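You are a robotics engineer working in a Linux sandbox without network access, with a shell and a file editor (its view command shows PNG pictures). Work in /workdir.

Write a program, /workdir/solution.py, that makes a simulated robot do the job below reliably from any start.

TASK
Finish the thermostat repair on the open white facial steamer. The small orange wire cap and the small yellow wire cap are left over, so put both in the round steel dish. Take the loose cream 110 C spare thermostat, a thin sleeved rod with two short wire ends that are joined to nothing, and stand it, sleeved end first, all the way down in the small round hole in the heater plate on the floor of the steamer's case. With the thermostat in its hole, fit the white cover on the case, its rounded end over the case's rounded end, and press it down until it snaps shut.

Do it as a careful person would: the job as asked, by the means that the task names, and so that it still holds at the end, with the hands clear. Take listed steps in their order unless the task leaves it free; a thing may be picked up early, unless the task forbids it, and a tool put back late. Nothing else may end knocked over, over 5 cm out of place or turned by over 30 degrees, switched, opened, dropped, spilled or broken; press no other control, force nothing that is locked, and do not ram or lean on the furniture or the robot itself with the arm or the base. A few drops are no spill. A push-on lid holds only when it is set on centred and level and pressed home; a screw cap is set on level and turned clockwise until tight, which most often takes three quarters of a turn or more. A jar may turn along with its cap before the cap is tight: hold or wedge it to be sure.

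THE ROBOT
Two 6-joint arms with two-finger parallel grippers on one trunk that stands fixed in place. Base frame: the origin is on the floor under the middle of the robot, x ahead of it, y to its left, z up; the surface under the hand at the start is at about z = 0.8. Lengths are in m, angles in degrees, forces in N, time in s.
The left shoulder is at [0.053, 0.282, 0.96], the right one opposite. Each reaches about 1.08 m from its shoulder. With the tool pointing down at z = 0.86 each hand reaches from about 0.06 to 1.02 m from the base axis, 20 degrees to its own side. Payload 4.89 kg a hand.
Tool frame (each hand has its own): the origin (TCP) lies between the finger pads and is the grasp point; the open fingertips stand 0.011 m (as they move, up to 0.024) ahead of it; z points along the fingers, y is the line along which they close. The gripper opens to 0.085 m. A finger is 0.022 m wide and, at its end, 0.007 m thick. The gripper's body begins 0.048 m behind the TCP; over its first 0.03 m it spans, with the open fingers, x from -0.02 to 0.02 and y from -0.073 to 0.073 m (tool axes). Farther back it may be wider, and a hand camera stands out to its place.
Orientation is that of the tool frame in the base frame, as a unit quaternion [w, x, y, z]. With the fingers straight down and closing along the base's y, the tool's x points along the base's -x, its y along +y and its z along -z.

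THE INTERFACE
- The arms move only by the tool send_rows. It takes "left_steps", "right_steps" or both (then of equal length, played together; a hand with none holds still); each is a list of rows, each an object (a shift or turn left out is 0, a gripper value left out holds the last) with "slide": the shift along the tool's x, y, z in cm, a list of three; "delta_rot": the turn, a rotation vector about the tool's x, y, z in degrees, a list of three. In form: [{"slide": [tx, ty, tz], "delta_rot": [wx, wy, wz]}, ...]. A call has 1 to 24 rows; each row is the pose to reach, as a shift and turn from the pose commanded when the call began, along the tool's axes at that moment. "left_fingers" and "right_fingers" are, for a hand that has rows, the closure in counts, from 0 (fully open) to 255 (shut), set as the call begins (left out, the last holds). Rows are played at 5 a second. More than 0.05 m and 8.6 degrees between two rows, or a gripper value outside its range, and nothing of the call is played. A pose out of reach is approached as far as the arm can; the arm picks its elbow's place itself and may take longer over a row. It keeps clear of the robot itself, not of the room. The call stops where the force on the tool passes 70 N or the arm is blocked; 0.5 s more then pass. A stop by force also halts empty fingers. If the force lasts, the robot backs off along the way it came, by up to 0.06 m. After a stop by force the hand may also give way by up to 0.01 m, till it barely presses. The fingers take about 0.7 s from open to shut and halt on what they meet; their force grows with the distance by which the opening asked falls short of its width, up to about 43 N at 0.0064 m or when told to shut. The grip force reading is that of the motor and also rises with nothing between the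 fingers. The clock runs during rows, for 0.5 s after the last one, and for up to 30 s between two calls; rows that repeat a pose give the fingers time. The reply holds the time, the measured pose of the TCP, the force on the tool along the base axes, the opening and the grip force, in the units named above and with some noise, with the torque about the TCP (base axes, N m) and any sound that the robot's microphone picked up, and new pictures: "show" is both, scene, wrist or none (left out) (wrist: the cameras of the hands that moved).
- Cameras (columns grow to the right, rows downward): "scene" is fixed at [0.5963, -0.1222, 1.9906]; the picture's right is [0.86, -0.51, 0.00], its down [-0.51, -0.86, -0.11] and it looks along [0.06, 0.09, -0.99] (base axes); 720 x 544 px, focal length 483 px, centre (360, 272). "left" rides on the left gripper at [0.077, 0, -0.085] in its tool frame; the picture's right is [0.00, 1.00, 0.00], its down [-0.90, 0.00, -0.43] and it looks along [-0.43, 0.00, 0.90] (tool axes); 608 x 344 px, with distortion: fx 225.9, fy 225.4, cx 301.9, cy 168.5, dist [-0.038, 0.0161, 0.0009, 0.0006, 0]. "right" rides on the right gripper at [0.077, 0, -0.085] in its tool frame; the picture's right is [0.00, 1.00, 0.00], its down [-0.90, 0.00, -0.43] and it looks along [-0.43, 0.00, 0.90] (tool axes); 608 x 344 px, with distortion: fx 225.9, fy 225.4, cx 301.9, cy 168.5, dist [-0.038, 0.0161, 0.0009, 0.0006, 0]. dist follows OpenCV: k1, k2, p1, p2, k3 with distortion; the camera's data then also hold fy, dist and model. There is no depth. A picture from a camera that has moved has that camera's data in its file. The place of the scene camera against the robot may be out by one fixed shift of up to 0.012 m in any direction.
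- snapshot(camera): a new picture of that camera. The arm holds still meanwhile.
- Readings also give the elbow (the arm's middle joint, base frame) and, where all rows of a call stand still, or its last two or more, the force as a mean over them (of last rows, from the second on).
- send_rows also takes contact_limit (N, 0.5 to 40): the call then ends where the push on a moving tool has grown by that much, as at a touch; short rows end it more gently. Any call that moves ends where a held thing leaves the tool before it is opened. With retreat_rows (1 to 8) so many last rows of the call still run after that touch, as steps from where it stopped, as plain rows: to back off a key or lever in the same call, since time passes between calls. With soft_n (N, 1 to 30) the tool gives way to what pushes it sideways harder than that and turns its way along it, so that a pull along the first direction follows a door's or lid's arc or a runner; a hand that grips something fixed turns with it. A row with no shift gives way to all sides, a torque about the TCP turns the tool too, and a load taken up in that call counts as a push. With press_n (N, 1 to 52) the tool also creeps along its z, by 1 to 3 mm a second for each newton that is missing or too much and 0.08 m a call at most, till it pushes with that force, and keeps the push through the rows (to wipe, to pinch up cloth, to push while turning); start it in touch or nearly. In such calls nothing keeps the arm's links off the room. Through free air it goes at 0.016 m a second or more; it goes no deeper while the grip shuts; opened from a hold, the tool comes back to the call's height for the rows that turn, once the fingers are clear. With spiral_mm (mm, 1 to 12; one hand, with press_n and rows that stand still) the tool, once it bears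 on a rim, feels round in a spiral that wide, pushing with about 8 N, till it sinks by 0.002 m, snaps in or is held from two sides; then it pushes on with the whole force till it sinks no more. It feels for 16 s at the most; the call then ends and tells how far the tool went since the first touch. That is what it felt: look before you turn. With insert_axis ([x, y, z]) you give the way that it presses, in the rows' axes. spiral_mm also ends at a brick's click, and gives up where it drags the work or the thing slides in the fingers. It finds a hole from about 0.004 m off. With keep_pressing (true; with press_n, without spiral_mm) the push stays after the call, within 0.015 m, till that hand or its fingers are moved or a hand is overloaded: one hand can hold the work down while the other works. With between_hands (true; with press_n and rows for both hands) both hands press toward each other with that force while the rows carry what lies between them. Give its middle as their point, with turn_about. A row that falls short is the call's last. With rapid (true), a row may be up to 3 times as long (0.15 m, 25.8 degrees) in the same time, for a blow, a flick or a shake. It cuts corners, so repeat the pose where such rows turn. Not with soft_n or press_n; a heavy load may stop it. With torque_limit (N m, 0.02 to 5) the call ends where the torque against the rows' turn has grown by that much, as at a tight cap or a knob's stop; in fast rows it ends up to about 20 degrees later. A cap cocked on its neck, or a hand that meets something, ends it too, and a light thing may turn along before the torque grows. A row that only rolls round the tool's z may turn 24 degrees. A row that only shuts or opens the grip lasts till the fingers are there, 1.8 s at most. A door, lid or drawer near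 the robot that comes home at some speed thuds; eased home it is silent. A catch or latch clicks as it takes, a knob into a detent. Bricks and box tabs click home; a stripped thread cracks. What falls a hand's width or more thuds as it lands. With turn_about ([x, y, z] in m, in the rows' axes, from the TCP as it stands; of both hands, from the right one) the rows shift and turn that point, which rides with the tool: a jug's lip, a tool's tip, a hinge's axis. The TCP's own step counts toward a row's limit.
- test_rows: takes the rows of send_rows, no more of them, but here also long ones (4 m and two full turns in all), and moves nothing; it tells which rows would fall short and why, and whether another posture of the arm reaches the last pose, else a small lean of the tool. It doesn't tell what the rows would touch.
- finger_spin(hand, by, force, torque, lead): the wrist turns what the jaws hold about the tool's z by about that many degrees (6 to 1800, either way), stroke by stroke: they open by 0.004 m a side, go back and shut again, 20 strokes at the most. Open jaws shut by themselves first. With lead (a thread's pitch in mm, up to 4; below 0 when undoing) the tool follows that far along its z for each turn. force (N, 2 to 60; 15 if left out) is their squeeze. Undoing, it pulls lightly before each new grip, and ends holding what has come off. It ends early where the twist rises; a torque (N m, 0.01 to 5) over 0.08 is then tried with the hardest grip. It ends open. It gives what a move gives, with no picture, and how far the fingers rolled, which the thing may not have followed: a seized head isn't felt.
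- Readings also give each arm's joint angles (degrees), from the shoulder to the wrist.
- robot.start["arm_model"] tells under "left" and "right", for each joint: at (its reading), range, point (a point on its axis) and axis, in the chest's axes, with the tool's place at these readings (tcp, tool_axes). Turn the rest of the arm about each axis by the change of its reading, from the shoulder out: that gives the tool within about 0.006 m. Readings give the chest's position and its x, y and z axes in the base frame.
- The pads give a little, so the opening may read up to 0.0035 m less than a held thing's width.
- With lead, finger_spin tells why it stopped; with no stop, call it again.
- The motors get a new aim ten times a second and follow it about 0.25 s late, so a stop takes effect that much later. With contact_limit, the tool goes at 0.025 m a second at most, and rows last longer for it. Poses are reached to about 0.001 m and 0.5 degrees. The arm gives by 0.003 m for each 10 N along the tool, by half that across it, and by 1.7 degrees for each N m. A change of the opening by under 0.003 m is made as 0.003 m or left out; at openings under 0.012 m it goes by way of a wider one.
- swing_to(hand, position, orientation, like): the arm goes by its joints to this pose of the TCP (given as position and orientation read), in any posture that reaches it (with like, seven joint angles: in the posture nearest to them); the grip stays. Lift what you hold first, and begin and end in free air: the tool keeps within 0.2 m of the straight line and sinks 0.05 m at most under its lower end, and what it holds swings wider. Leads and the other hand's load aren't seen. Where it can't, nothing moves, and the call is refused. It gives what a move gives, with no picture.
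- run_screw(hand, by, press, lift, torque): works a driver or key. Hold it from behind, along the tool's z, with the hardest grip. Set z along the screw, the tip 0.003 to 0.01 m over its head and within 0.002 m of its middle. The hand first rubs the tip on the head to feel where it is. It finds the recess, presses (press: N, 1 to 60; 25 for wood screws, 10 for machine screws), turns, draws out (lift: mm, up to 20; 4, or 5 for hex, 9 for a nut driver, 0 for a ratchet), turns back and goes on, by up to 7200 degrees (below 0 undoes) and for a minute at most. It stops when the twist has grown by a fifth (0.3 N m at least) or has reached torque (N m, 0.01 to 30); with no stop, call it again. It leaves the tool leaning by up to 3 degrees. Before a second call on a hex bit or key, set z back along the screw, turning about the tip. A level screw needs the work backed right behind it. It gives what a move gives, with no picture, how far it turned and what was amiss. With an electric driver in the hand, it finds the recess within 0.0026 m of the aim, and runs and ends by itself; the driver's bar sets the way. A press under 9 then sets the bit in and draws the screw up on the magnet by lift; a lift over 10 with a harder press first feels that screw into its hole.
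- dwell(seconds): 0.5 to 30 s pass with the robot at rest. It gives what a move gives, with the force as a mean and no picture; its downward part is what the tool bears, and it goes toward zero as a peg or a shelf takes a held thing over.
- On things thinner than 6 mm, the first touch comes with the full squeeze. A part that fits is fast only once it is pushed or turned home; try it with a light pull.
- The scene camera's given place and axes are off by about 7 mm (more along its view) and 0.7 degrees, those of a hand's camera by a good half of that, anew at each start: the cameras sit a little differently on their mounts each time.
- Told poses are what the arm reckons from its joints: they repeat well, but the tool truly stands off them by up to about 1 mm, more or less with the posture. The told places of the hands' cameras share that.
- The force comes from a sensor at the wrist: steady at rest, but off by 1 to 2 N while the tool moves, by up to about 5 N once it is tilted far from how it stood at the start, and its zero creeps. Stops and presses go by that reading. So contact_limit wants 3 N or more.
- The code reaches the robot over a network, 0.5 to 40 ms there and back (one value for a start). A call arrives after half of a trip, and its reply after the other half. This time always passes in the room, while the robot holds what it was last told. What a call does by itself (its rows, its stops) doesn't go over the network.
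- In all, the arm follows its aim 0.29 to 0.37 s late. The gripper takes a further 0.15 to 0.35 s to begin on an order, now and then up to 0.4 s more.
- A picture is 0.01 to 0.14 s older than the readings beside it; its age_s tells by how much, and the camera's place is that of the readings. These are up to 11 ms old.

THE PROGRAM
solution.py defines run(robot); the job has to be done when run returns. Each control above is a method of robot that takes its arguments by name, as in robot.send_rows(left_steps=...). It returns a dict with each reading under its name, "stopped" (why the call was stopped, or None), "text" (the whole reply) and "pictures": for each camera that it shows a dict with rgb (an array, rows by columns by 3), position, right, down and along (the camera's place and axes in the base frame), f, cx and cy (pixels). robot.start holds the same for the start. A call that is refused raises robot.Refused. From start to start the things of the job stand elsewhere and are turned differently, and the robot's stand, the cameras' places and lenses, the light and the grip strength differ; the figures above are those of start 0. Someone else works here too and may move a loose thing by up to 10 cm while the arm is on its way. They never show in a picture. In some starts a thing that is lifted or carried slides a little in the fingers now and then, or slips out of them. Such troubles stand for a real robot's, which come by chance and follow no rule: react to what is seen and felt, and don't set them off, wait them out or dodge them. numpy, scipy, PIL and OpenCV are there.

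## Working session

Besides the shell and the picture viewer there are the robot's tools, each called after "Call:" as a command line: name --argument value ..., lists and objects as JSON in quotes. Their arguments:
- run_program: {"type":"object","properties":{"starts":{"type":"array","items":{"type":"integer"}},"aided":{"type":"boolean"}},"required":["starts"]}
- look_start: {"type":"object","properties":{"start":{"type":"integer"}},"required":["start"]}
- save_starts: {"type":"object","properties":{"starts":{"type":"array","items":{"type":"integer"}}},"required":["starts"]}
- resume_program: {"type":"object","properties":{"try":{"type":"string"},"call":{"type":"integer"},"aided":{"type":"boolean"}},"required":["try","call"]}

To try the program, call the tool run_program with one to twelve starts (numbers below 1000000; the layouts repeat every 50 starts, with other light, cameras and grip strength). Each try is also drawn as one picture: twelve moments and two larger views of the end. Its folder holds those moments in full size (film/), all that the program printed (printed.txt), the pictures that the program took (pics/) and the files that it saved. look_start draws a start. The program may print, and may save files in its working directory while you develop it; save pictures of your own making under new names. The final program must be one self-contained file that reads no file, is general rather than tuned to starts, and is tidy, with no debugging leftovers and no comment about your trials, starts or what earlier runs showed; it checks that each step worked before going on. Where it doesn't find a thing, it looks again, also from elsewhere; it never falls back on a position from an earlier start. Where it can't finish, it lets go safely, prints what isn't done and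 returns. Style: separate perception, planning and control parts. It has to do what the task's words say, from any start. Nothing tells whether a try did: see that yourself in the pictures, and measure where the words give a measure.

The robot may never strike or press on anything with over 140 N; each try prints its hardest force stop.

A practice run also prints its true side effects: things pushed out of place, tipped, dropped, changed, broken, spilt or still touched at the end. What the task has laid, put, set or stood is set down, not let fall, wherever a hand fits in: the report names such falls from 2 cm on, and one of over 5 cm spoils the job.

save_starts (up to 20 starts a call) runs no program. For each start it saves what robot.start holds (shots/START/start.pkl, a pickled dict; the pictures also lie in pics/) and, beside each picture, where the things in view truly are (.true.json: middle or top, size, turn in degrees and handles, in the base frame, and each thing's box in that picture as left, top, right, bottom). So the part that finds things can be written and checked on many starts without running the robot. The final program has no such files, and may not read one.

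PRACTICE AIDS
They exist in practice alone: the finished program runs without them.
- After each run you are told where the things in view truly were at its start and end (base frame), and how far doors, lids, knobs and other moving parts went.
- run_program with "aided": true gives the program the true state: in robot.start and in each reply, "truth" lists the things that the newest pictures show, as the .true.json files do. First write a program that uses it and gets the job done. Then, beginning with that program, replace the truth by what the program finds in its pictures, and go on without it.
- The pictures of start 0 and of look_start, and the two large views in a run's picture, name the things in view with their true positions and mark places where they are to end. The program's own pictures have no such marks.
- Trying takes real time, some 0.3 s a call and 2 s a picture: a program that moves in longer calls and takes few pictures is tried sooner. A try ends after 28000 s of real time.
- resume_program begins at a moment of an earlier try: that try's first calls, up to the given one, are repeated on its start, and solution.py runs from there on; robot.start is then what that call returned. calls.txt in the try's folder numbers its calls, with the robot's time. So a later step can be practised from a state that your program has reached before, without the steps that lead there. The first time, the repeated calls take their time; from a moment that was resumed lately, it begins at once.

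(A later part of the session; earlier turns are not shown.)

Call:
run_program --starts '[48,26,37,5,1,2]' --aided true

```text
start 48: the program ran to its end; ended at 492 s after 328 calls; force stops 0; side effects: none; picture: runs/036_start48/film.png
truly, at the start (base frame, m): wire cap middle [0.944, 0.266, 0.81], turned 96.0 degrees; steel parts dish middle [0.424, 0.23, 0.821], turned 89.0 degrees; wire cap middle [0.952, 0.227, 0.81], turned 79.0 degrees; spare thermostat middle [0.451, -0.2, 0.804], turned 90.0 degrees; facial steamer middle [0.695, -0.058, 0.875], turned -90.0 degrees; steam nozzle middle [0.695, -0.3, 0.87], turned to 0.0 degrees (shut 0.0, open 90.0); white switch lead middle [0.655, 0.013, 0.9]; steamer power switch middle [0.592, -0.019, 0.884], turned to -25.0 degrees (shut -25.0, open 25.0); white lamp lead middle [0.669, 0.026, 0.881]; red wire middle [0.696, -0.01, 0.884]; heat knob middle [0.595, -0.074, 0.889], turned to 35.0 degrees (shut -35.0, open 35.0); blue wire middle [0.711, 0.014, 0.871]; brown wire middle [0.669, 0.005, 0.851]; red wire splice middle [0.705, -0.048, 0.882], turned 106.0 degrees; heater wire middle [0.712, -0.002, 0.857]; thermostat lead middle [0.649, -0.03, 0.842]
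truly, at the end (base frame, m): wire cap middle [0.42, 0.213, 0.819], turned 82.0 degrees; steel parts dish middle [0.424, 0.23, 0.821], turned 89.0 degrees; wire cap middle [0.424, 0.247, 0.819], turned 81.0 degrees; spare thermostat middle [0.724, -0.04, 0.85], turned -169.0 degrees; heater hole top [0.723, -0.04, 0.819], turned -90.0 degrees; facial steamer middle [0.695, -0.058, 0.875], turned -90.0 degrees; pliers middle [0.609, -0.568, 0.808], turned -15.0 degrees; steamer cord middle [0.593, 0.441, 0.807]; fuse test button middle [0.644, 0.63, 0.831], slid to -0.0 (shut 0.0, open 0.002)
truly, parts that move: steam nozzle turns from 0 (shut) to 90 (open) degrees: 0 at the start, 0 to 0 on the way, 0 at the end; steamer power switch turns from -25 (shut) to 25 (open) degrees: -25 at the start, -25 to -25 on the way, -25 at the end; heat knob turns from -35 (shut) to 35 (open) degrees: 35 at the start, 35 to 35 on the way, 35 at the end; fuse test button slides from 0 (shut) to 2 (open) mm: -0 at the start, -0 to -0 on the way, -0 at the end; breaker test button slides from 0 (shut) to 2 (open) mm: -0 at the start, -0 to -0 on the way, -0 at the end; outlet breaker turns from -25 (shut) to 25 (open) degrees: 25 at the start, 25 to 25 on the way, 25 at the end; work lamp switch turns from -25 (shut) to 25 (open) degrees: 25 at the start, 25 to 25 on the way, 25 at the end; arm set screw turns from 0 (shut) to 540 (open) degrees: 0 at the start, 0 to 0 on the way, 0 at the end
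71 p31] sleeve [0.442, -0.2004, 0.8035] h0.39
[178 p31] bench [0.4312, -0.2004, 0.8232] h-179.66
[181 p31] gripped [0.431, -0.2004, 0.8243] h-179.66 0.0067
[195 p31] wires [0.4062, -0.1236, 0.9581] h179.96 0.0011
[200 p32] rod [0.0061, 0.0, 0.049] h-89.99 0.8595 [0. 0. 0.]
[211 p33] close steamer [0.695, -0.058, 0.945] h89.84
[222 p33] depth [0.7295, -0.0399, 0.8918] h-169.33 0.0312
[231 p34] close steamer [0.6949, -0.0578, 0.945] h89.91
[231 p34] plain 0.1838
Done: stand the spare thermostat in the hole.
[243 p35] close steamer [0.695, -0.0579, 0.945] h89.86
[243 p35] found cover [0.9013, -0.477, 0.809] h98.14
[255 p36] close cover [0.9006, -0.4761, 0.809] h97.98
[269 p36] bench [0.8841, -0.3533, 0.8235] h98.03
[273 p36] gripped [0.8847, -0.3612, 0.8236] h98.03 0.0100
Trouble: the right hand was stopped: stopped in row 21 (right hand): the force on the tool changed by as much as was asked; the commanded pose now lies on the row's line, as far along as the tool got.
[299 p37] close steamer [0.6949, -0.058, 0.945] h89.92
[336 p47] found cover [0.8669, -0.2719, 0.809] h91.78
[343 p48] close cover [0.8661, -0.271, 0.809] h91.86
Trouble: the right hand has no way to its goal.
[354 p49] close steamer [0.6951, -0.0577, 0.945] h89.92
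[354 p49] found cover [0.8669, -0.2719, 0.809] h91.78
[366 p50] close cover [0.8661, -0.2712, 0.809] h91.88
Trouble: the right hand has no way to its goal.
[378 p51] close steamer [0.6951, -0.0577, 0.945] h89.88
[378 p51] found cover [0.8669, -0.2719, 0.809] h91.78
[390 p52] close cover [0.8661, -0.2712, 0.809] h91.88
Trouble: the right hand has no way to its goal.
[402 p53] close steamer [0.6949, -0.0578, 0.945] h89.88
[402 p53] found cover [0.8669, -0.2719, 0.809] h91.78
[414 p54] close cover [0.8659, -0.271, 0.809] h91.86
Trouble: the right hand has no way to its goal.
[426 p55] close steamer [0.6951, -0.0577, 0.945] h89.89
[426 p55] found cover [0.8669, -0.2719, 0.809] h91.78
[438 p56] close cover [0.866, -0.271, 0.809] h91.86
Trouble: the right hand has no way to its goal.
[450 p57] close steamer [0.6949, -0.0578, 0.945] h89.94
[450 p57] found cover [0.8669, -0.2719, 0.809] h91.78
[462 p58] close cover [0.8659, -0.271, 0.809] h91.88
Trouble: the right hand has no way to its goal.
[474 p59] close steamer [0.695, -0.0578, 0.945] h89.95
[474 p59] found cover [0.8669, -0.2719, 0.809] h91.78
[486 p60] close cover [0.8658, -0.2709, 0.809] h91.88
Trouble: the right hand has no way to its goal.
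Not done: fit the cover and snap it shut.

start 26: the program ran to its end; ended at 712 s after 578 calls; force stops 2, the hardest at 70 N; side effects: none; picture: runs/036_start26/film.png
truly, at the start (base frame, m): wire cap middle [0.894, 0.266, 0.81], turned 96.0 degrees; steel parts dish middle [0.27, 0.225, 0.821], turned -167.0 degrees; wire cap middle [0.902, 0.227, 0.81], turned 79.0 degrees; spare thermostat middle [0.401, -0.2, 0.804], turned 90.0 degrees; heater hole top [0.673, -0.04, 0.819], turned -90.0 degrees; facial steamer middle [0.645, -0.058, 0.875], turned -90.0 degrees; heat knob middle [0.545, -0.074, 0.889], turned to 35.0 degrees (shut -35.0, open 35.0); arm set screw middle [0.641, -0.092, 0.886], turned to 0.0 degrees (shut 0.0, open 540.0); insulating tape middle [0.65, 0.285, 0.814], turned 50.0 degrees; steam nozzle middle [0.645, -0.3, 0.87], turned to 0.0 degrees (shut 0.0, open 90.0); steamer power switch middle [0.542, -0.019, 0.884], turned to -25.0 degrees (shut -25.0, open 25.0); wired thermostat middle [0.596, -0.082, 0.844], turned 177.0 degrees; thermostat lead middle [0.614, -0.054, 0.861]; red wire splice middle [0.655, -0.048, 0.882], turned 106.0 degrees; steamer cord middle [0.543, 0.441, 0.807]; blackened fuse middle [0.62, 0.42, 0.803], turned -11.0 degrees
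truly, at the end (base frame, m): wire cap middle [0.275, 0.241, 0.819], turned 75.0 degrees; steel parts dish middle [0.27, 0.225, 0.821], turned -167.0 degrees; wire cap middle [0.266, 0.207, 0.819], turned 75.0 degrees; heater hole top [0.673, -0.04, 0.819], turned -90.0 degrees; facial steamer middle [0.645, -0.058, 0.875], turned -90.0 degrees; pliers middle [0.559, -0.568, 0.808], turned -15.0 degrees; fuse test button middle [0.594, 0.63, 0.831], slid to -0.0 (shut 0.0, open 0.002); steamer cord middle [0.543, 0.441, 0.807]; fuse tester middle [0.63, 0.63, 0.818], turned -90.0 degrees
truly, parts that move: heat knob turns from -35 (shut) to 35 (open) degrees: 35 at the start, 35 to 35 on the way, 35 at the end; arm set screw turns from 0 (shut) to 540 (open) degrees: 0 at the start, 0 to 0 on the way, 0 at the end; steam nozzle turns from 0 (shut) to 90 (open) degrees: 0 at the start, 0 to 0 on the way, 0 at the end; steamer power switch turns from -25 (shut) to 25 (open) degrees: -25 at the start, -25 to -25 on the way, -25 at the end; fuse test button slides from 0 (shut) to 2 (open) mm: -0 at the start, -0 to -0 on the way, -0 at the end; breaker test button slides from 0 (shut) to 2 (open) mm: -0 at the start, -0 to -0 on the way, -0 at the end; outlet breaker turns from -25 (shut) to 25 (open) degrees: 25 at the start, 25 to 25 on the way, 25 at the end; front strap screw turns from 0 (shut) to 540 (open) degrees: 0 at the start, 0 to 0 on the way, 0 at the end
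amer [0.6451, -0.0572, 0.945] h89.95
[487 p65]    off left [ 0.2 -0.1 -5.3] [0.3602, 0.5599, 1.1447] h179.77 [-49.1, -26.0, 0.0, 109.4, 83.2, 89.7, -49.3] [1.1, -0.7, -0.4] 2 {}
[519 p75]    off right [ 0.  -1.4 -3.9] [0.36, -0.5614, 1.1461] h-179.89 [-49.6, -25.9, 0.0, 109.1, 83.0, 89.4, -49.6] [0.0, 0.2, 1.0] 2 {}
Trouble: the cover was not found.
[525 p75]    off left [-0.3  0.5  5.5] [0.6756, -0.0567, 1.1555] h-180.00 [27.8, 44.3, 0.0, 25.9, 70.5, 89.7, 27.8] [-0.3, -0.2, -0.3] 2 {'left_fingers': 0}
[527 p76] close steamer [0.6451, -0.0571, 0.945] h89.93
[535 p76]    off left [ 0.2 -0.2 -6. ] [0.3602, 0.5598, 1.144] h-180.00 [-49.1, -26.0, 0.0, 109.5, 83.3, 89.7, -49.0] [0.0, -0.5, -0.3] 2 {}
[567 p86]    off right [ 0.3 -1.6 -4.1] [0.3603, -0.5616, 1.1459] h179.89 [-49.3, -25.8, 0.0, 109.1, 83.0, 89.8, -49.1] [-0.2, 0.2, 1.1] 2 {}
Trouble: the cover was not found.
[573 p86]    off left [0.1 0.  5.8] [0.676, -0.0571, 1.1558] h-180.00 [27.8, 44.4, 0.0, 25.8, 70.5, 89.8, 27.8] [0.6, 1.0, -0.5] 2 {'left_fingers': 0}
[575 p87] close steamer [0.6448, -0.0572, 0.945] h89.98
[583 p87]    off left [-0.1 -0.2 -5.6] [0.3599, 0.5598, 1.1444] h-180.00 [-49.1, -26.0, 0.0, 109.5, 83.3, 89.6, -49.2] [0.4, 0.0, -0.1] 2 {}
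[615 p97]    off right [ 0.  -1.2 -3.5] [0.36, -0.5612, 1.1465] h-179.89 [-49.5, -25.9, 0.0, 109.0, 82.8, 89.5, -49.6] [0.7, 0.3, 0.8] 2 {}
Trouble: the cover was not found.
[622 p97]    off left [0.4 0.6 6. ] [0.676, -0.0566, 1.156] h179.89 [27.7, 44.3, 0.0, 25.8, 70.4, 89.6, 27.6] [0.5, 0.4, -0.4] 2 {'left_fingers': 0}
[624 p98] close steamer [0.645, -0.057, 0.945] h89.96
[631 p98]    off left [-0.1 -0.6 -5.7] [0.3599, 0.5594, 1.1443] h179.89 [-49.1, -26.0, 0.0, 109.4, 83.1, 89.6, -49.2] [0.1, -0.7, -0.6] 2 {}
[664 p108]    off right [-0.1 -1.6 -4.2] [0.3599, -0.5616, 1.1458] h-179.89 [-49.4, -25.9, 0.0, 109.2, 83.1, 89.6, -49.4] [0.3, 0.4, 0.8] 2 {}
Trouble: the cover was not found.
[670 p108]    off left [-0.1  0.1  5.4] [0.6757, -0.0569, 1.1554] h-179.88 [27.7, 44.1, 0.0, 26.2, 70.8, 89.6, 27.8] [0.2, -0.5, -0.7] 2 {'left_fingers': 0}
[672 p109] close steamer [0.6451, -0.0574, 0.945] h89.98
[680 p109]    off left [-0.2 -0.2 -5.5] [0.3598, 0.5598, 1.1445] h-179.88 [-49.2, -26.0, 0.0, 109.4, 83.1, 89.6, -49.2] [0.2, -0.6, -0.8] 2 {}
[712 p119]    off right [-0.1 -1.4 -3.7] [0.3599, -0.5614, 1.1463] h179.88 [-49.5, -25.8, 0.0, 109.1, 82.8, 89.5, -49.4] [0.0, 0.2, 1.1] 2 {}
Trouble: the cover was not found.
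Not done: fit the cover and snap it shut.

start 37: the program ran to its end; ended at 542 s after 398 calls; force stops 0; side effects: none; picture: runs/036_start37/film.png
truly, at the start (base frame, m): wire cap middle [0.944, 0.317, 0.81], turned 96.0 degrees; steel parts dish middle [0.414, 0.083, 0.821], turned -3.0 degrees; wire cap middle [0.952, 0.277, 0.81], turned 79.0 degrees; spare thermostat middle [0.451, -0.15, 0.804], turned 90.0 degrees; facial steamer middle [0.695, -0.007, 0.875], turned -90.0 degrees; heat knob middle [0.595, -0.024, 0.889], turned to 35.0 degrees (shut -35.0, open 35.0); steam nozzle middle [0.695, -0.25, 0.87], turned to 0.0 degrees (shut 0.0, open 90.0); steamer power switch middle [0.592, 0.031, 0.884], turned to -25.0 degrees (shut -25.0, open 25.0); wired thermostat middle [0.646, -0.032, 0.844], turned 177.0 degrees; thermostat lead middle [0.664, -0.004, 0.861]; red wire splice middle [0.705, 0.002, 0.882], turned 106.0 degrees; red wire middle [0.696, 0.04, 0.884]; blue wire middle [0.711, 0.064, 0.871]; heater wire middle [0.712, 0.048, 0.857]; insulating tape middle [0.755, 0.195, 0.814], turned -70.0 degrees; insulating tape middle [0.7, 0.335, 0.814], turned 50.0 degrees
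truly, at the end (base frame, m): wire cap middle [0.421, 0.099, 0.819], turned 62.0 degrees; steel parts dish middle [0.414, 0.083, 0.821], turned -3.0 degrees; wire cap middle [0.405, 0.069, 0.819], turned 63.0 degrees; spare thermostat middle [0.723, 0.01, 0.85], turned -170.0 degrees; heater hole top [0.723, 0.01, 0.819], turned -90.0 degrees; facial steamer middle [0.695, -0.008, 0.875], turned -90.0 degrees; pliers middle [0.609, -0.518, 0.808], turned -15.0 degrees; steamer cord middle [0.593, 0.491, 0.807]
truly, parts that move: heat knob turns from -35 (shut) to 35 (open) degrees: 35 at the start, 35 to 35 on the way, 35 at the end; steam nozzle turns from 0 (shut) to 90 (open) degrees: 0 at the start, 0 to 0 on the way, -0 at the end; steamer power switch turns from -25 (shut) to 25 (open) degrees: -25 at the start, -25 to -25 on the way, -25 at the end; fuse test button slides from 0 (shut) to 2 (open) mm: -0 at the start, -0 to -0 on the way, -0 at the end; breaker test button slides from 0 (shut) to 2 (open) mm: -0 at the start, -0 to -0 on the way, -0 at the end; outlet breaker turns from -25 (shut) to 25 (open) degrees: 25 at the start, 25 to 25 on the way, 25 at the end; work lamp switch turns from -25 (shut) to 25 (open) degrees: 25 at the start, 25 to 25 on the way, 25 at the end; arm set screw turns from 0 (shut) to 540 (open) degrees: 0 at the start, 0 to 0 on the way, 0 at the end
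-0.6] [0.8838, -0.3067, 0.8634] h97.87 [-1.4, 53.9, 0.0, 51.6, 105.5, 90.0, 80.7] [-0.2, -0.3, -0.1] 2 {}
[287 p35] bench [0.8853, -0.3036, 0.8229] h97.87
[291 p35] gripped [0.8866, -0.3118, 0.8231] h97.87 0.0100
[314 p35] slid [0.8616, -0.0856, 0.8286] h91.78 0.0100
[331 p37] share 1.0000
[331 p37] staged [0.8659, -0.2033, 0.809] h91.96 [0.8652, -0.2041, 0.8108] h91.64 [ 0.  -1.3 -0.3] [([0.865, -0.206, 0.819], -88.0, 1, [0.8, 0.837])]
[341 p37] bench [0.8597, -0.0688, 0.8295] h-88.38
[350 p37] bench [0.8677, -0.3421, 0.8222] h91.35
[357 p37] span 0.2553 [0.866, -0.2046, 0.8272] h91.32
[358 p39] share 0.9926
[358 p39] held [0.8664, -0.2006, 0.8302] h91.40 [0.0037, -0.0003, -0.0164] h-0.09 [-0.   -0.81 -0.09] [([0.866, -0.202, 0.838], -89.0, 1, [0.82, 0.856])]
[361 p39] carried 0.2548 [-0.0001 -0.0002  0.0001] -0.0432 [([0.865, -0.173, 0.982], -89.0, 1, [0.964, 1.0])]
[369 p39]    off left [  0.8 -23.9   0.3] [0.694, 0.1084, 1.0186] h-89.56 [3.4, 24.3, 0.0, 86.0, 112.9, 54.8, 94.6] [1.1, 1.0, 1.3] 3 {}
[370 p39]    off left [  0.8 -23.9   0.2] [0.694, 0.1084, 1.0185] h-89.56 [3.4, 24.3, 0.0, 86.0, 112.9, 54.7, 94.6] [0.7, 0.9, 0.9] 2 {}
[372 p39]    off right [ 0.3 24.9  0.8] [0.6948, -0.1262, 1.0228] h90.09 [3.1, 23.6, 0.0, 84.5, 110.1, 59.0, 93.6] [0.6, -0.8, -1.1] 3 {}
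[373 p39]    off right [ 0.4 24.9  0.8] [0.6949, -0.1262, 1.0228] h90.12 [3.1, 23.7, 0.0, 84.6, 110.2, 59.0, 93.6] [0.7, -1.0, -1.3] 2 {}
Trouble: the hands lost their hold on the way.
[393 p41] close steamer None
[397 p42] close steamer None
[402 p43] close steamer None
Trouble: the steamer is no longer where it was seen.
[416 p45] close steamer None
[419 p46] close steamer None
[424 p47] close steamer None
Trouble: the steamer is no longer where it was seen.
[438 p49] close steamer None
[442 p50] close steamer None
[447 p51] close steamer None
Trouble: the steamer is no longer where it was seen.
[460 p53] close steamer None
[464 p54] close steamer None
[469 p55] close steamer None
Trouble: the steamer is no longer where it was seen.
[483 p57] close steamer None
[487 p58] close steamer None
[492 p59] close steamer None
Trouble: the steamer is no longer where it was seen.
[505 p61] close steamer None
[509 p62] close steamer None
[514 p63] close steamer None
Trouble: the steamer is no longer where it was seen.
[528 p65] close steamer None
[532 p66] close steamer None
[536 p67] close steamer None
Trouble: the steamer is no longer where it was seen.
Not done: fit the cover and snap it shut.

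start 5: the program ran to its end; ended at 642 s after 459 calls; force stops 0; side effects: none; picture: runs/036_start5/film.png
truly, at the start (base frame, m): wire cap middle [0.894, 0.366, 0.81], turned 96.0 degrees; steel parts dish middle [0.289, 0.328, 0.821], turned -160.0 degrees; wire cap middle [0.902, 0.327, 0.81], turned 79.0 degrees; spare thermostat middle [0.401, -0.1, 0.804], turned 90.0 degrees; heater hole top [0.673, 0.06, 0.819], turned -90.0 degrees; facial steamer middle [0.645, 0.042, 0.875], turned -90.0 degrees; steam nozzle middle [0.645, -0.2, 0.87], turned to 0.0 degrees (shut 0.0, open 90.0); heat knob middle [0.545, 0.026, 0.889], turned to 35.0 degrees (shut -35.0, open 35.0); arm set screw middle [0.641, 0.008, 0.886], turned to 0.0 degrees (shut 0.0, open 540.0); front strap screw middle [0.621, 0.002, 0.86], turned to 0.0 degrees (shut 0.0, open 540.0); insulating tape middle [0.65, 0.385, 0.814], turned 50.0 degrees; wired thermostat middle [0.596, 0.018, 0.844], turned 177.0 degrees; steamer power switch middle [0.542, 0.081, 0.884], turned to -25.0 degrees (shut -25.0, open 25.0); red wire splice middle [0.655, 0.052, 0.882], turned 106.0 degrees; thermostat lead middle [0.614, 0.046, 0.861]; insulating tape middle [0.705, 0.245, 0.814], turned -70.0 degrees
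truly, at the end (base frame, m): wire cap middle [0.285, 0.344, 0.819], turned 101.0 degrees; steel parts dish middle [0.289, 0.328, 0.821], turned -160.0 degrees; wire cap middle [0.292, 0.31, 0.819], turned 100.0 degrees; spare thermostat middle [0.672, 0.06, 0.85], turned -169.0 degrees; heater hole top [0.673, 0.06, 0.819], turned -90.0 degrees; facial steamer middle [0.645, 0.042, 0.875], turned -90.0 degrees; steamer cord middle [0.543, 0.541, 0.807]; pliers middle [0.559, -0.468, 0.808], turned -15.0 degrees; blackened fuse middle [0.62, 0.52, 0.803], turned -11.0 degrees
truly, parts that move: steam nozzle turns from 0 (shut) to 90 (open) degrees: 0 at the start, 0 to 0 on the way, 0 at the end; heat knob turns from -35 (shut) to 35 (open) degrees: 35 at the start, 35 to 35 on the way, 35 at the end; arm set screw turns from 0 (shut) to 540 (open) degrees: 0 at the start, 0 to 0 on the way, 0 at the end; front strap screw turns from 0 (shut) to 540 (open) degrees: 0 at the start, 0 to 0 on the way, 0 at the end; steamer power switch turns from -25 (shut) to 25 (open) degrees: -25 at the start, -25 to -25 on the way, -25 at the end; fuse test button slides from 0 (shut) to 2 (open) mm: -0 at the start, -0 to -0 on the way, -0 at the end; rear strap screw turns from 0 (shut) to 540 (open) degrees: 0 at the start, 0 to 0 on the way, 0 at the end; nose plate screw turns from 0 (shut) to 540 (open) degrees: 0 at the start, 0 to 0 on the way, 0 at the end
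77 [20.9, 31.9, 0.0, 48.2, 79.4, 89.7, 20.7] [-0.1, -0.2, 0.1] 2 {'left_fingers': 0}
[395 p44] close steamer [0.6448, 0.0427, 0.945] h89.95
[404 p44]    off left [1.3 1.  4. ] [0.4013, 0.451, 1.164] h139.53 [-21.2, -18.7, 0.0, 101.6, 77.4, 99.4, -61.2] [-0.8, -0.1, 0.3] 2 {'left_fingers': 0}
[418 p49]    off left [1.8 0.9 5. ] [0.3618, 0.5609, 1.155] h179.66 [-48.2, -25.1, 0.0, 107.4, 81.9, 90.7, -48.6] [-0.6, -0.2, 1.0] 2 {}
[419 p49]    off left [1.8 0.9 5. ] [0.3618, 0.5609, 1.155] h179.66 [-48.2, -25.1, 0.0, 107.4, 81.8, 90.7, -48.6] [-0.7, -0.4, 1.0] 2 {}
Trouble: the cover was not found.
[442 p54]    off left [-1.9 -0.7 -5.1] [0.6737, 0.042, 1.1449] h179.66 [20.9, 32.0, 0.0, 48.0, 79.2, 89.9, 20.6] [-0.8, 0.1, 0.8] 2 {'left_fingers': 0}
[444 p55] close steamer [0.6448, 0.0427, 0.945] h90.02
[451 p55]    off left [1.6 0.6 5.1] [0.3616, 0.5606, 1.1551] h179.66 [-48.2, -25.2, 0.0, 107.4, 81.8, 90.7, -48.5] [-0.2, -0.7, 1.0] 2 {}
Trouble: the cover was not found.
[490 p65]    off left [-1.6 -0.6 -5. ] [0.674, 0.0421, 1.145] h180.00 [20.8, 32.0, 0.0, 48.1, 79.4, 89.7, 20.8] [-0.7, -0.1, 0.6] 2 {'left_fingers': 0}
[492 p66] close steamer [0.6446, 0.0427, 0.945] h90.01
[514 p71]    off left [1.5 0.6 4.6] [0.3615, 0.5606, 1.1546] h179.66 [-48.3, -25.3, 0.0, 107.5, 82.0, 90.6, -48.6] [-0.9, -0.3, 1.1] 2 {}
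[530 p76] found cover [0.833, -0.1139, 0.809] h76.90
[537 p77] close cover [0.8342, -0.1021, 0.809] h77.79
Trouble: the right hand has no way to its goal.
[549 p78] close steamer [0.6445, 0.0429, 0.945] h90.04
[549 p78] found cover [0.833, -0.1139, 0.809] h76.90
[561 p79] close cover [0.8343, -0.1022, 0.809] h77.76
Trouble: the right hand has no way to its goal.
[572 p80] close steamer [0.6445, 0.0428, 0.945] h90.03
[572 p80] found cover [0.833, -0.1139, 0.809] h76.90
[586 p81] close cover [0.8343, -0.1022, 0.809] h77.74
Trouble: the right hand has no way to its goal.
[598 p82] close steamer [0.6446, 0.0428, 0.945] h89.98
[598 p82] found cover [0.833, -0.1139, 0.809] h76.90
[610 p83] close cover [0.8343, -0.1024, 0.809] h77.72
Trouble: the right hand has no way to its goal.
[622 p84] close steamer [0.6445, 0.0428, 0.945] h89.99
[622 p84] found cover [0.833, -0.1139, 0.809] h76.90
[629 p84]    off left [1.6 0.4 4.8] [0.3616, 0.5604, 1.1548] h179.66 [-48.3, -25.3, 0.0, 107.5, 81.9, 90.6, -48.6] [-0.3, -0.9, 0.4] 2 {}
[636 p85] close cover [0.8343, -0.1026, 0.809] h77.68
Trouble: the right hand has no way to its goal.
Not done: fit the cover and snap it shut.

start 1: the program ran to its end; ended at 707 s after 560 calls; force stops 1, the hardest at 70 N; side effects: none; picture: runs/036_start1/film.png
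truly, at the start (base frame, m): wire cap middle [0.894, 0.316, 0.81], turned 96.0 degrees; steel parts dish middle [0.292, 0.234, 0.821], turned -7.0 degrees; wire cap middle [0.902, 0.277, 0.81], turned 79.0 degrees; spare thermostat middle [0.401, -0.15, 0.804], turned 90.0 degrees; heater hole top [0.673, 0.01, 0.819], turned -90.0 degrees; facial steamer middle [0.645, -0.008, 0.875], turned -90.0 degrees; steam nozzle middle [0.645, -0.25, 0.87], turned to 0.0 degrees (shut 0.0, open 90.0); heat knob middle [0.545, -0.024, 0.889], turned to 35.0 degrees (shut -35.0, open 35.0); wired thermostat middle [0.596, -0.032, 0.844], turned 177.0 degrees; steamer power switch middle [0.542, 0.031, 0.884], turned to -25.0 degrees (shut -25.0, open 25.0); thermostat lead middle [0.614, -0.004, 0.861]; red wire splice middle [0.655, 0.002, 0.882], turned 106.0 degrees; red wire middle [0.646, 0.04, 0.884]; thermostat lead middle [0.599, 0.02, 0.842]; brown wire splice middle [0.619, 0.015, 0.842], turned 16.0 degrees; fuse test button middle [0.594, 0.68, 0.831], slid to -0.0 (shut 0.0, open 0.002)
truly, at the end (base frame, m): wire cap middle [0.295, 0.251, 0.819], turned 78.0 degrees; steel parts dish middle [0.292, 0.234, 0.821], turned -7.0 degrees; wire cap middle [0.289, 0.219, 0.819], turned 78.0 degrees; heater hole top [0.674, 0.01, 0.819], turned -90.0 degrees; facial steamer middle [0.645, -0.008, 0.875], turned -90.0 degrees; pliers middle [0.559, -0.518, 0.808], turned -15.0 degrees; steamer cord middle [0.543, 0.491, 0.807]; fuse test button middle [0.594, 0.68, 0.831], slid to -0.0 (shut 0.0, open 0.002); blackened fuse middle [0.62, 0.47, 0.803], turned -11.0 degrees; fuse tester middle [0.63, 0.68, 0.818], turned -90.0 degrees
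truly, parts that move: steam nozzle turns from 0 (shut) to 90 (open) degrees: 0 at the start, 0 to 0 on the way, 0 at the end; heat knob turns from -35 (shut) to 35 (open) degrees: 35 at the start, 35 to 35 on the way, 35 at the end; steamer power switch turns from -25 (shut) to 25 (open) degrees: -25 at the start, -25 to -25 on the way, -25 at the end; fuse test button slides from 0 (shut) to 2 (open) mm: -0 at the start, -0 to -0 on the way, -0 at the end; breaker test button slides from 0 (shut) to 2 (open) mm: -0 at the start, -0 to -0 on the way, -0 at the end; outlet breaker turns from -25 (shut) to 25 (open) degrees: 25 at the start, 25 to 25 on the way, 25 at the end; work lamp switch turns from -25 (shut) to 25 (open) degrees: 25 at the start, 25 to 25 on the way, 25 at the end; arm set screw turns from 0 (shut) to 540 (open) degrees: 0 at the start, 0 to 0 on the way, 0 at the end
e steamer [0.6458, -0.0065, 0.945] h89.92
[420 p51]    off left [-3.1 -1.4 -0.4] [0.3569, 0.5586, 1.1496] h-179.89 [-49.4, -26.7, 0.0, 109.1, 82.6, 89.7, -49.2] [0.4, -0.4, 0.3] 2 {}
Trouble: the cover was not found.
[442 p57] close steamer [0.6456, -0.0066, 0.945] h89.90
[465 p62]    off left [-3.3 -2.  -0.4] [0.3567, 0.558, 1.1496] h180.00 [-49.3, -26.8, 0.0, 109.2, 82.7, 89.8, -49.3] [0.3, -0.2, 0.4] 2 {}
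[481 p67]    off right [-2.2  0.3 -2.4] [0.3578, -0.5597, 1.1476] h179.89 [-49.4, -26.6, 0.0, 109.4, 83.0, 89.7, -49.2] [-0.3, 0.6, -0.6] 2 {}
Trouble: the cover was not found.
[488 p68] close steamer [0.6459, -0.0065, 0.945] h89.95
[510 p73]    off left [-3.  -1.1 -0.8] [0.357, 0.5589, 1.1492] h-179.89 [-49.2, -26.6, 0.0, 109.1, 82.7, 89.9, -49.1] [0.2, 0.2, -0.1] 2 {}
[526 p78]    off right [-2.   0.6 -2.8] [0.358, -0.5594, 1.1472] h179.77 [-49.5, -26.6, 0.0, 109.4, 83.0, 89.5, -49.3] [0.0, 0.6, -0.3] 2 {}
Trouble: the cover was not found.
[532 p79] close steamer [0.6457, -0.0066, 0.945] h89.88
[555 p84]    off left [-3.  -1.6 -0.6] [0.357, 0.5584, 1.1494] h-179.54 [-49.3, -26.6, 0.0, 109.1, 82.7, 89.8, -48.9] [-0.2, 0.2, -0.2] 2 {}
[571 p89]    off right [-2.2  0.4 -2.6] [0.3578, -0.5596, 1.1474] h180.00 [-49.4, -26.5, 0.0, 109.3, 82.9, 89.7, -49.4] [0.0, 0.2, -0.2] 2 {}
Trouble: the cover was not found.
[578 p90] close steamer [0.6454, -0.0066, 0.945] h89.89
[600 p95]    off left [-3.2 -1.5 -0.8] [0.3568, 0.5585, 1.1492] h-179.66 [-49.3, -26.7, 0.0, 109.2, 82.7, 89.8, -49.1] [0.5, -0.2, 0.1] 2 {}
[616 p100]    off right [-2.   0.6 -2.5] [0.358, -0.5594, 1.1475] h179.66 [-49.3, -26.5, 0.0, 109.3, 83.0, 89.8, -49.0] [-0.2, 0.4, -0.6] 2 {}
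Trouble: the cover was not found.
[623 p101] close steamer [0.6455, -0.0066, 0.945] h89.96
[645 p106]    off left [-2.8 -1.5 -1. ] [0.3572, 0.5585, 1.149] h-179.89 [-49.2, -26.6, 0.0, 109.1, 82.7, 89.9, -49.1] [0.4, 0.3, 0.4] 2 {}
[662 p111]    off right [-2.2  0.7 -2.3] [0.3578, -0.5593, 1.1477] h179.77 [-49.3, -26.6, 0.0, 109.3, 82.9, 89.8, -49.1] [-0.1, 0.3, -0.4] 2 {}
Trouble: the cover was not found.
[668 p112] close steamer [0.6457, -0.0065, 0.945] h89.94
[690 p117]    off left [-2.6 -1.5 -0.7] [0.3574, 0.5585, 1.1493] h-179.66 [-49.2, -26.6, 0.0, 109.1, 82.7, 89.9, -48.8] [0.8, 0.2, 0.4] 2 {}
[707 p122]    off right [-2.2  0.7 -2.3] [0.3578, -0.5593, 1.1477] h179.77 [-49.4, -26.6, 0.0, 109.4, 83.0, 89.7, -49.2] [-0.3, 0.1, -0.4] 2 {}
Trouble: the cover was not found.
Not done: fit the cover and snap it shut.

start 2: the program ran to its end; ended at 683 s after 555 calls; force stops 0; side effects: none; picture: runs/036_start2/film.png
truly, at the start (base frame, m): wire cap middle [0.894, 0.316, 0.81], turned 96.0 degrees; steel parts dish middle [0.349, 0.051, 0.821], turned 96.0 degrees; wire cap middle [0.902, 0.277, 0.81], turned 79.0 degrees; spare thermostat middle [0.401, -0.15, 0.804], turned 90.0 degrees; heater hole top [0.673, 0.01, 0.819], turned -90.0 degrees; facial steamer middle [0.645, -0.008, 0.875], turned -90.0 degrees; steam nozzle middle [0.645, -0.25, 0.87], turned to 0.0 degrees (shut 0.0, open 90.0); white switch lead middle [0.605, 0.063, 0.9]; white lamp lead middle [0.619, 0.076, 0.881]; arm set screw middle [0.641, -0.042, 0.886], turned to 0.0 degrees (shut 0.0, open 540.0); steamer power switch middle [0.542, 0.031, 0.884], turned to -25.0 degrees (shut -25.0, open 25.0); front strap screw middle [0.621, -0.048, 0.86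], turned to 0.0 degrees (shut 0.0, open 540.0); insulation offcut middle [0.55, -0.35, 0.802], turned 30.0 degrees; red wire middle [0.646, 0.04, 0.884]; insulation offcut middle [0.595, -0.395, 0.802], turned 110.0 degrees; blue wire middle [0.661, 0.064, 0.871]
truly, at the end (base frame, m): wire cap middle [0.359, 0.065, 0.819], turned 55.0 degrees; steel parts dish middle [0.349, 0.051, 0.821], turned 96.0 degrees; wire cap middle [0.34, 0.037, 0.819], turned 54.0 degrees; heater hole top [0.673, 0.01, 0.819], turned -90.0 degrees; facial steamer middle [0.645, -0.008, 0.875], turned -90.0 degrees; steamer cord middle [0.543, 0.491, 0.807]; pliers middle [0.559, -0.518, 0.808], turned -15.0 degrees; fuse test button middle [0.594, 0.68, 0.831], slid to -0.0 (shut 0.0, open 0.002); blackened fuse middle [0.62, 0.47, 0.803], turned -11.0 degrees; fuse tester middle [0.63, 0.68, 0.818], turned -90.0 degrees
truly, parts that move: steam nozzle turns from 0 (shut) to 90 (open) degrees: 0 at the start, 0 to 0 on the way, 0 at the end; arm set screw turns from 0 (shut) to 540 (open) degrees: 0 at the start, 0 to 0 on the way, 0 at the end; steamer power switch turns from -25 (shut) to 25 (open) degrees: -25 at the start, -25 to -25 on the way, -25 at the end; front strap screw turns from 0 (shut) to 540 (open) degrees: 0 at the start, 0 to 0 on the way, 0 at the end; heat knob turns from -35 (shut) to 35 (open) degrees: 35 at the start, 35 to 35 on the way, 35 at the end; soldering station dial turns from 0 (shut) to 270 (open) degrees: 0 at the start, 0 to 0 on the way, 0 at the end; fuse test button slides from 0 (shut) to 2 (open) mm: -0 at the start, -0 to -0 on the way, -0 at the end; breaker test button slides from 0 (shut) to 2 (open) mm: -0 at the start, -0 to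 -0 on the way, -0 at the end
teamer [0.6453, -0.0082, 0.945] h90.02
[406 p51]    off left [ 2.2  2.6 -2.3] [0.3622, 0.5626, 1.1477] h179.54 [-49.2, -25.6, 0.0, 108.8, 83.2, 89.6, -49.7] [-0.1, 0.1, 0.2] 2 {}
[422 p56]    off right [-2.4  1.8  1.5] [0.3576, -0.5582, 1.1515] h179.66 [-49.0, -26.4, 0.0, 108.7, 82.4, 90.1, -48.7] [-0.9, -0.3, 0.3] 2 {}
Trouble: the cover was not found.
[428 p57] close steamer [0.6452, -0.0081, 0.945] h90.05
[450 p62]    off left [ 2.4  2.4 -2.4] [0.3624, 0.5624, 1.1476] h179.54 [-49.1, -25.6, 0.0, 108.8, 83.1, 89.7, -49.5] [0.0, -0.2, 0.4] 2 {}
[466 p67]    off right [-2.2  2.5  1.2] [0.3578, -0.5575, 1.1512] h179.66 [-48.8, -26.5, 0.0, 108.8, 82.5, 90.2, -48.4] [-0.7, 0.1, -0.3] 2 {}
Trouble: the cover was not found.
[472 p68] close steamer [0.6454, -0.0082, 0.945] h89.99
[493 p73]    off left [ 2.3  2.2 -2.3] [0.3623, 0.5622, 1.1477] h179.54 [-49.1, -25.7, 0.0, 108.8, 83.3, 89.8, -49.6] [-0.2, -0.3, 0.1] 2 {}
Trouble: the cover was not found.
[515 p79] close steamer [0.6451, -0.0082, 0.945] h90.03
[537 p84]    off left [ 2.1  2.7 -2.6] [0.3621, 0.5627, 1.1474] h179.66 [-49.2, -25.6, 0.0, 108.9, 83.3, 89.7, -49.6] [0.0, 0.9, 0.4] 2 {}
[552 p89]    off right [-2.7  2.3  1. ] [0.3573, -0.5577, 1.151] h179.89 [-48.9, -26.5, 0.0, 108.8, 82.4, 90.1, -48.7] [0.0, 0.0, -0.2] 2 {}
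Trouble: the cover was not found.
[558 p90] close steamer [0.6453, -0.0081, 0.945] h90.03
[580 p95]    off left [ 1.9  2.6 -2.3] [0.3619, 0.5626, 1.1477] h179.43 [-49.1, -25.7, 0.0, 108.8, 83.2, 89.7, -49.7] [-0.6, -0.3, 0.7] 2 {}
[596 p100]    off right [-2.7  1.9  0.6] [0.3573, -0.5581, 1.1506] h179.77 [-49.0, -26.5, 0.0, 108.8, 82.4, 90.0, -48.8] [-0.3, -0.5, -0.7] 2 {}
Trouble: the cover was not found.
[602 p101] close steamer [0.6452, -0.0084, 0.945] h90.05
[624 p106]    off left [ 2.1  2.7 -2.7] [0.3621, 0.5627, 1.1473] h179.54 [-49.1, -25.5, 0.0, 108.8, 83.1, 89.7, -49.6] [-0.4, -0.5, 1.1] 2 {}
[639 p111]    off right [-2.4  2.7  0.8] [0.3576, -0.5573, 1.1508] h179.54 [-48.9, -26.5, 0.0, 108.8, 82.4, 90.0, -48.5] [0.0, 0.4, -0.5] 2 {}
Trouble: the cover was not found.
[645 p112] close steamer [0.6455, -0.0082, 0.945] h90.00
[667 p117]    off left [ 2.5  2.3 -2.8] [0.3625, 0.5623, 1.1472] h179.66 [-49.2, -25.6, 0.0, 108.9, 83.3, 89.6, -49.6] [-0.2, 0.6, -0.1] 2 {}
[683 p122]    off right [-2.4  2.2  1. ] [0.3576, -0.5578, 1.151] h179.77 [-48.8, -26.5, 0.0, 108.9, 82.6, 90.1, -48.7] [-0.4, -0.1, 0.1] 2 {}
Trouble: the cover was not found.
Not done: fit the cover and snap it shut.
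```

```bash
cd /workdir && for s in 26 37 5 1 2; do echo "=== $s"; awk '/Done: stand/{f=1} f' runs/036_start$s/printed.txt | grep -v " off " | awk '{print} /Trouble/{n++} n>=2{exit}' | cut -c1-250 | tail -n +3 | head -20; done; for s in 48 26 37 5 1 2; do echo "$s early troubles: $(awk '/Done: stand/{exit} /Trouble|   !/' runs/036_start$s/printed.txt | cut -c1-200)"; done
```

```text
=== 26
[258 p37] found cover [0.8517, -0.4768, 0.809] h98.09
[270 p38] close cover [0.8515, -0.4767, 0.809] h98.08
[284 p38] bench [0.8341, -0.3539, 0.8239] h98.19
[288 p38] gripped [0.8353, -0.3617, 0.8244] h98.11 0.0100
[307 p38] slid [0.8118, -0.1368, 0.8296] h91.95 0.0100
[324 p40] share 1.0000
[324 p40] staged [0.816, -0.2541, 0.809] h92.02 [0.816, -0.255, 0.813] h92.18 [ 0.  -1.2  0.2] [([0.816, -0.257, 0.819], -88.0, 1, [0.8, 0.837])]
[334 p40] bench [0.809, -0.1195, 0.8299] h-87.87
[343 p40] bench [0.8209, -0.3928, 0.8235] h92.07
[348 p40] span 0.2552 [0.8168, -0.2555, 0.828] h91.86
[349 p42] share 1.0000
[349 p42] held [0.8172, -0.2535, 0.8291] h91.65 [0.0013, -0.0003, -0.0183] h-0.31 [ 0.    0.01 -0.31] [([0.818, -0.253, 0.838], -88.0, 1, [0.82, 0.856])]
[352 p42] carried 0.2546 [-0.0005 -0.0002  0.0002] -0.0923 [([0.816, -0.224, 0.983], -88.0, 1, [0.965, 1.002])]
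Trouble: the hands lost their hold on the way.
[382 p43] close steamer [0.6449, -0.0572, 0.945] h89.96
Trouble: the cover was not found.
=== 37
[261 p34] found cover [0.9022, -0.4265, 0.809] h98.07
[273 p35] close cover [0.9023, -0.4265, 0.809] h98.01
[287 p35] bench [0.8853, -0.3036, 0.8229] h97.87
[291 p35] gripped [0.8866, -0.3118, 0.8231] h97.87 0.0100
[314 p35] slid [0.8616, -0.0856, 0.8286] h91.78 0.0100
[331 p37] share 1.0000
[331 p37] staged [0.8659, -0.2033, 0.809] h91.96 [0.8652, -0.2041, 0.8108] h91.64 [ 0.  -1.3 -0.3] [([0.865, -0.206, 0.819], -88.0, 1, [0.8, 0.837])]
[341 p37] bench [0.8597, -0.0688, 0.8295] h-88.38
[350 p37] bench [0.8677, -0.3421, 0.8222] h91.35
[357 p37] span 0.2553 [0.866, -0.2046, 0.8272] h91.32
[358 p39] share 0.9926
[358 p39] held [0.8664, -0.2006, 0.8302] h91.40 [0.0037, -0.0003, -0.0164] h-0.09 [-0.   -0.81 -0.09] [([0.866, -0.202, 0.838], -89.0, 1, [0.82, 0.856])]
[361 p39] carried 0.2548 [-0.0001 -0.0002  0.0001] -0.0432 [([0.865, -0.173, 0.982], -89.0, 1, [0.964, 1.0])]
Trouble: the hands lost their hold on the way.
[393 p41] close steamer None
[397 p42] close steamer None
[402 p43] close steamer None
Trouble: the steamer is no longer where it was seen.
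=== 5
[275 p38] found cover [0.8507, -0.3762, 0.809] h98.01
[287 p39] close cover [0.851, -0.3768, 0.809] h97.97
[297 p39] bench [0.8342, -0.2539, 0.8236] h98.03
[301 p39] gripped [0.8351, -0.2616, 0.824] h98.03 0.0100
[316 p39] slid [0.8116, -0.0364, 0.8293] h91.78 0.0100
[333 p41] share 0.9885
[333 p41] staged [0.8155, -0.1545, 0.809] h91.95 [0.8148, -0.1552, 0.8133] h91.84 [ 0.  -1.7 -0.1] [([0.815, -0.156, 0.819], -88.0, 1, [0.8, 0.837])]
[343 p41] bench [0.8068, -0.0187, 0.8302] h-87.88
[352 p41] bench [0.8196, -0.2933, 0.8232] h91.94
[357 p41] span 0.2550 [0.8159, -0.1562, 0.8276] h91.75
[358 p43] share 1.0000
[358 p43] held [0.8161, -0.1541, 0.8307] h91.43 [0.0016, -0.0002, -0.0166] h-0.37 [ 0.    0.19 -0.37] [([0.816, -0.154, 0.838], -89.0, 1, [0.82, 0.856])]
[362 p43] carried 0.2548 [ 0.0006 -0.0003  0.0004] -0.4280 [([0.816, -0.124, 0.982], -89.0, 1, [0.964, 1.0])]
Trouble: the hands lost their hold on the way.
[395 p44] close steamer [0.6448, 0.0427, 0.945] h89.95
Trouble: the cover was not found.
=== 1
[270 p40] found cover [0.8522, -0.4277, 0.809] h97.96
[283 p41] close cover [0.8522, -0.4273, 0.809] h97.91
[295 p41] bench [0.8352, -0.3042, 0.8245] h97.54
[299 p41] gripped [0.8358, -0.312, 0.8249] h97.54 0.0099
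[321 p41] slid [0.8125, -0.0862, 0.8301] h92.03 0.0099
[338 p43] share 0.9924
[338 p43] staged [0.8162, -0.2036, 0.809] h91.97 [0.8173, -0.204, 0.8127] h92.27 [ 0.  -1.6  0.3] [([0.817, -0.206, 0.819], -88.0, 1, [0.8, 0.837])]
[348 p43] bench [0.8121, -0.0656, 0.8305] h-87.61
[357 p43] bench [0.8222, -0.3417, 0.8241] h92.05
[362 p43] span 0.2549 [0.8176, -0.2046, 0.8285] h92.09
[363 p45] share 1.0000
[363 p45] held [0.818, -0.2007, 0.8317] h91.47 [0.0036, -0.0004, -0.0165] h-0.53 [ 0.   -0.2  -0.53] [([0.818, -0.202, 0.839], -88.0, 1, [0.821, 0.856])]
[367 p45] carried 0.2553 [-0.0007 -0.0001 -0.0005] 0.2004 [([0.817, -0.172, 0.98], -88.0, 1, [0.962, 0.999])]
Trouble: the hands lost their hold on the way.
[398 p46] close steamer [0.6458, -0.0065, 0.945] h89.92
Trouble: the cover was not found.
=== 2
[270 p40] found cover [0.851, -0.4272, 0.809] h98.37
[282 p41] close cover [0.8508, -0.4262, 0.809] h98.01
[292 p41] bench [0.8338, -0.3043, 0.8235] h97.87
[296 p41] gripped [0.835, -0.3122, 0.8238] h97.87 0.0100
[311 p41] slid [0.812, -0.0892, 0.829] h91.94 0.0100
[328 p43] share 0.7808
[328 p43] staged [0.816, -0.2055, 0.809] h91.98 [0.8167, -0.2081, 0.8141] h92.29 [ 0.  -0.9  0.3] [([0.817, -0.209, 0.819], -88.0, 1, [0.8, 0.837])]
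[337 p43] bench [0.8137, -0.0721, 0.8299] h-88.06
[347 p43] bench [0.8221, -0.3472, 0.8232] h91.62
[351 p43] span 0.2538 [0.8179, -0.2096, 0.828] h92.03
[352 p45] share 0.9905
[352 p45] held [0.8181, -0.2076, 0.8318] h91.26 [0.0015, -0.0003, -0.0157] h-0.84 [ 0.   -0.35 -0.84] [([0.818, -0.207, 0.838], -88.0, 1, [0.82, 0.856])]
[356 p45] carried 0.2539 [-0.0004  0.0007  0.0002] -0.0008 [([0.817, -0.177, 0.981], -88.0, 1, [0.962, 0.999])]
Trouble: the hands lost their hold on the way.
[385 p46] close steamer [0.6453, -0.0082, 0.945] h90.02
Trouble: the cover was not found.
48 early troubles: 
26 early troubles: [128 p27]    ! left stopped in row 12 (left hand): the force on the tool passed its limit at 70 N (the readings are from after the stop); the commanded pose is now the measured one None [0.2741, 0.241
[167 p30]    ! left stopped in row 12 (left hand): the force on the tool passed its limit at 70 N (the readings are from after the stop); the commanded pose is now the measured one None [0.2663, 0.207
37 early troubles: 
5 early troubles: 
1 early troubles: [137 p30]    ! left stopped in row 12 (left hand): the force on the tool passed its limit at 70 N (the readings are from after the stop); the commanded pose is now the measured one None [0.2956, 0.250
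2 early troubles: 
```

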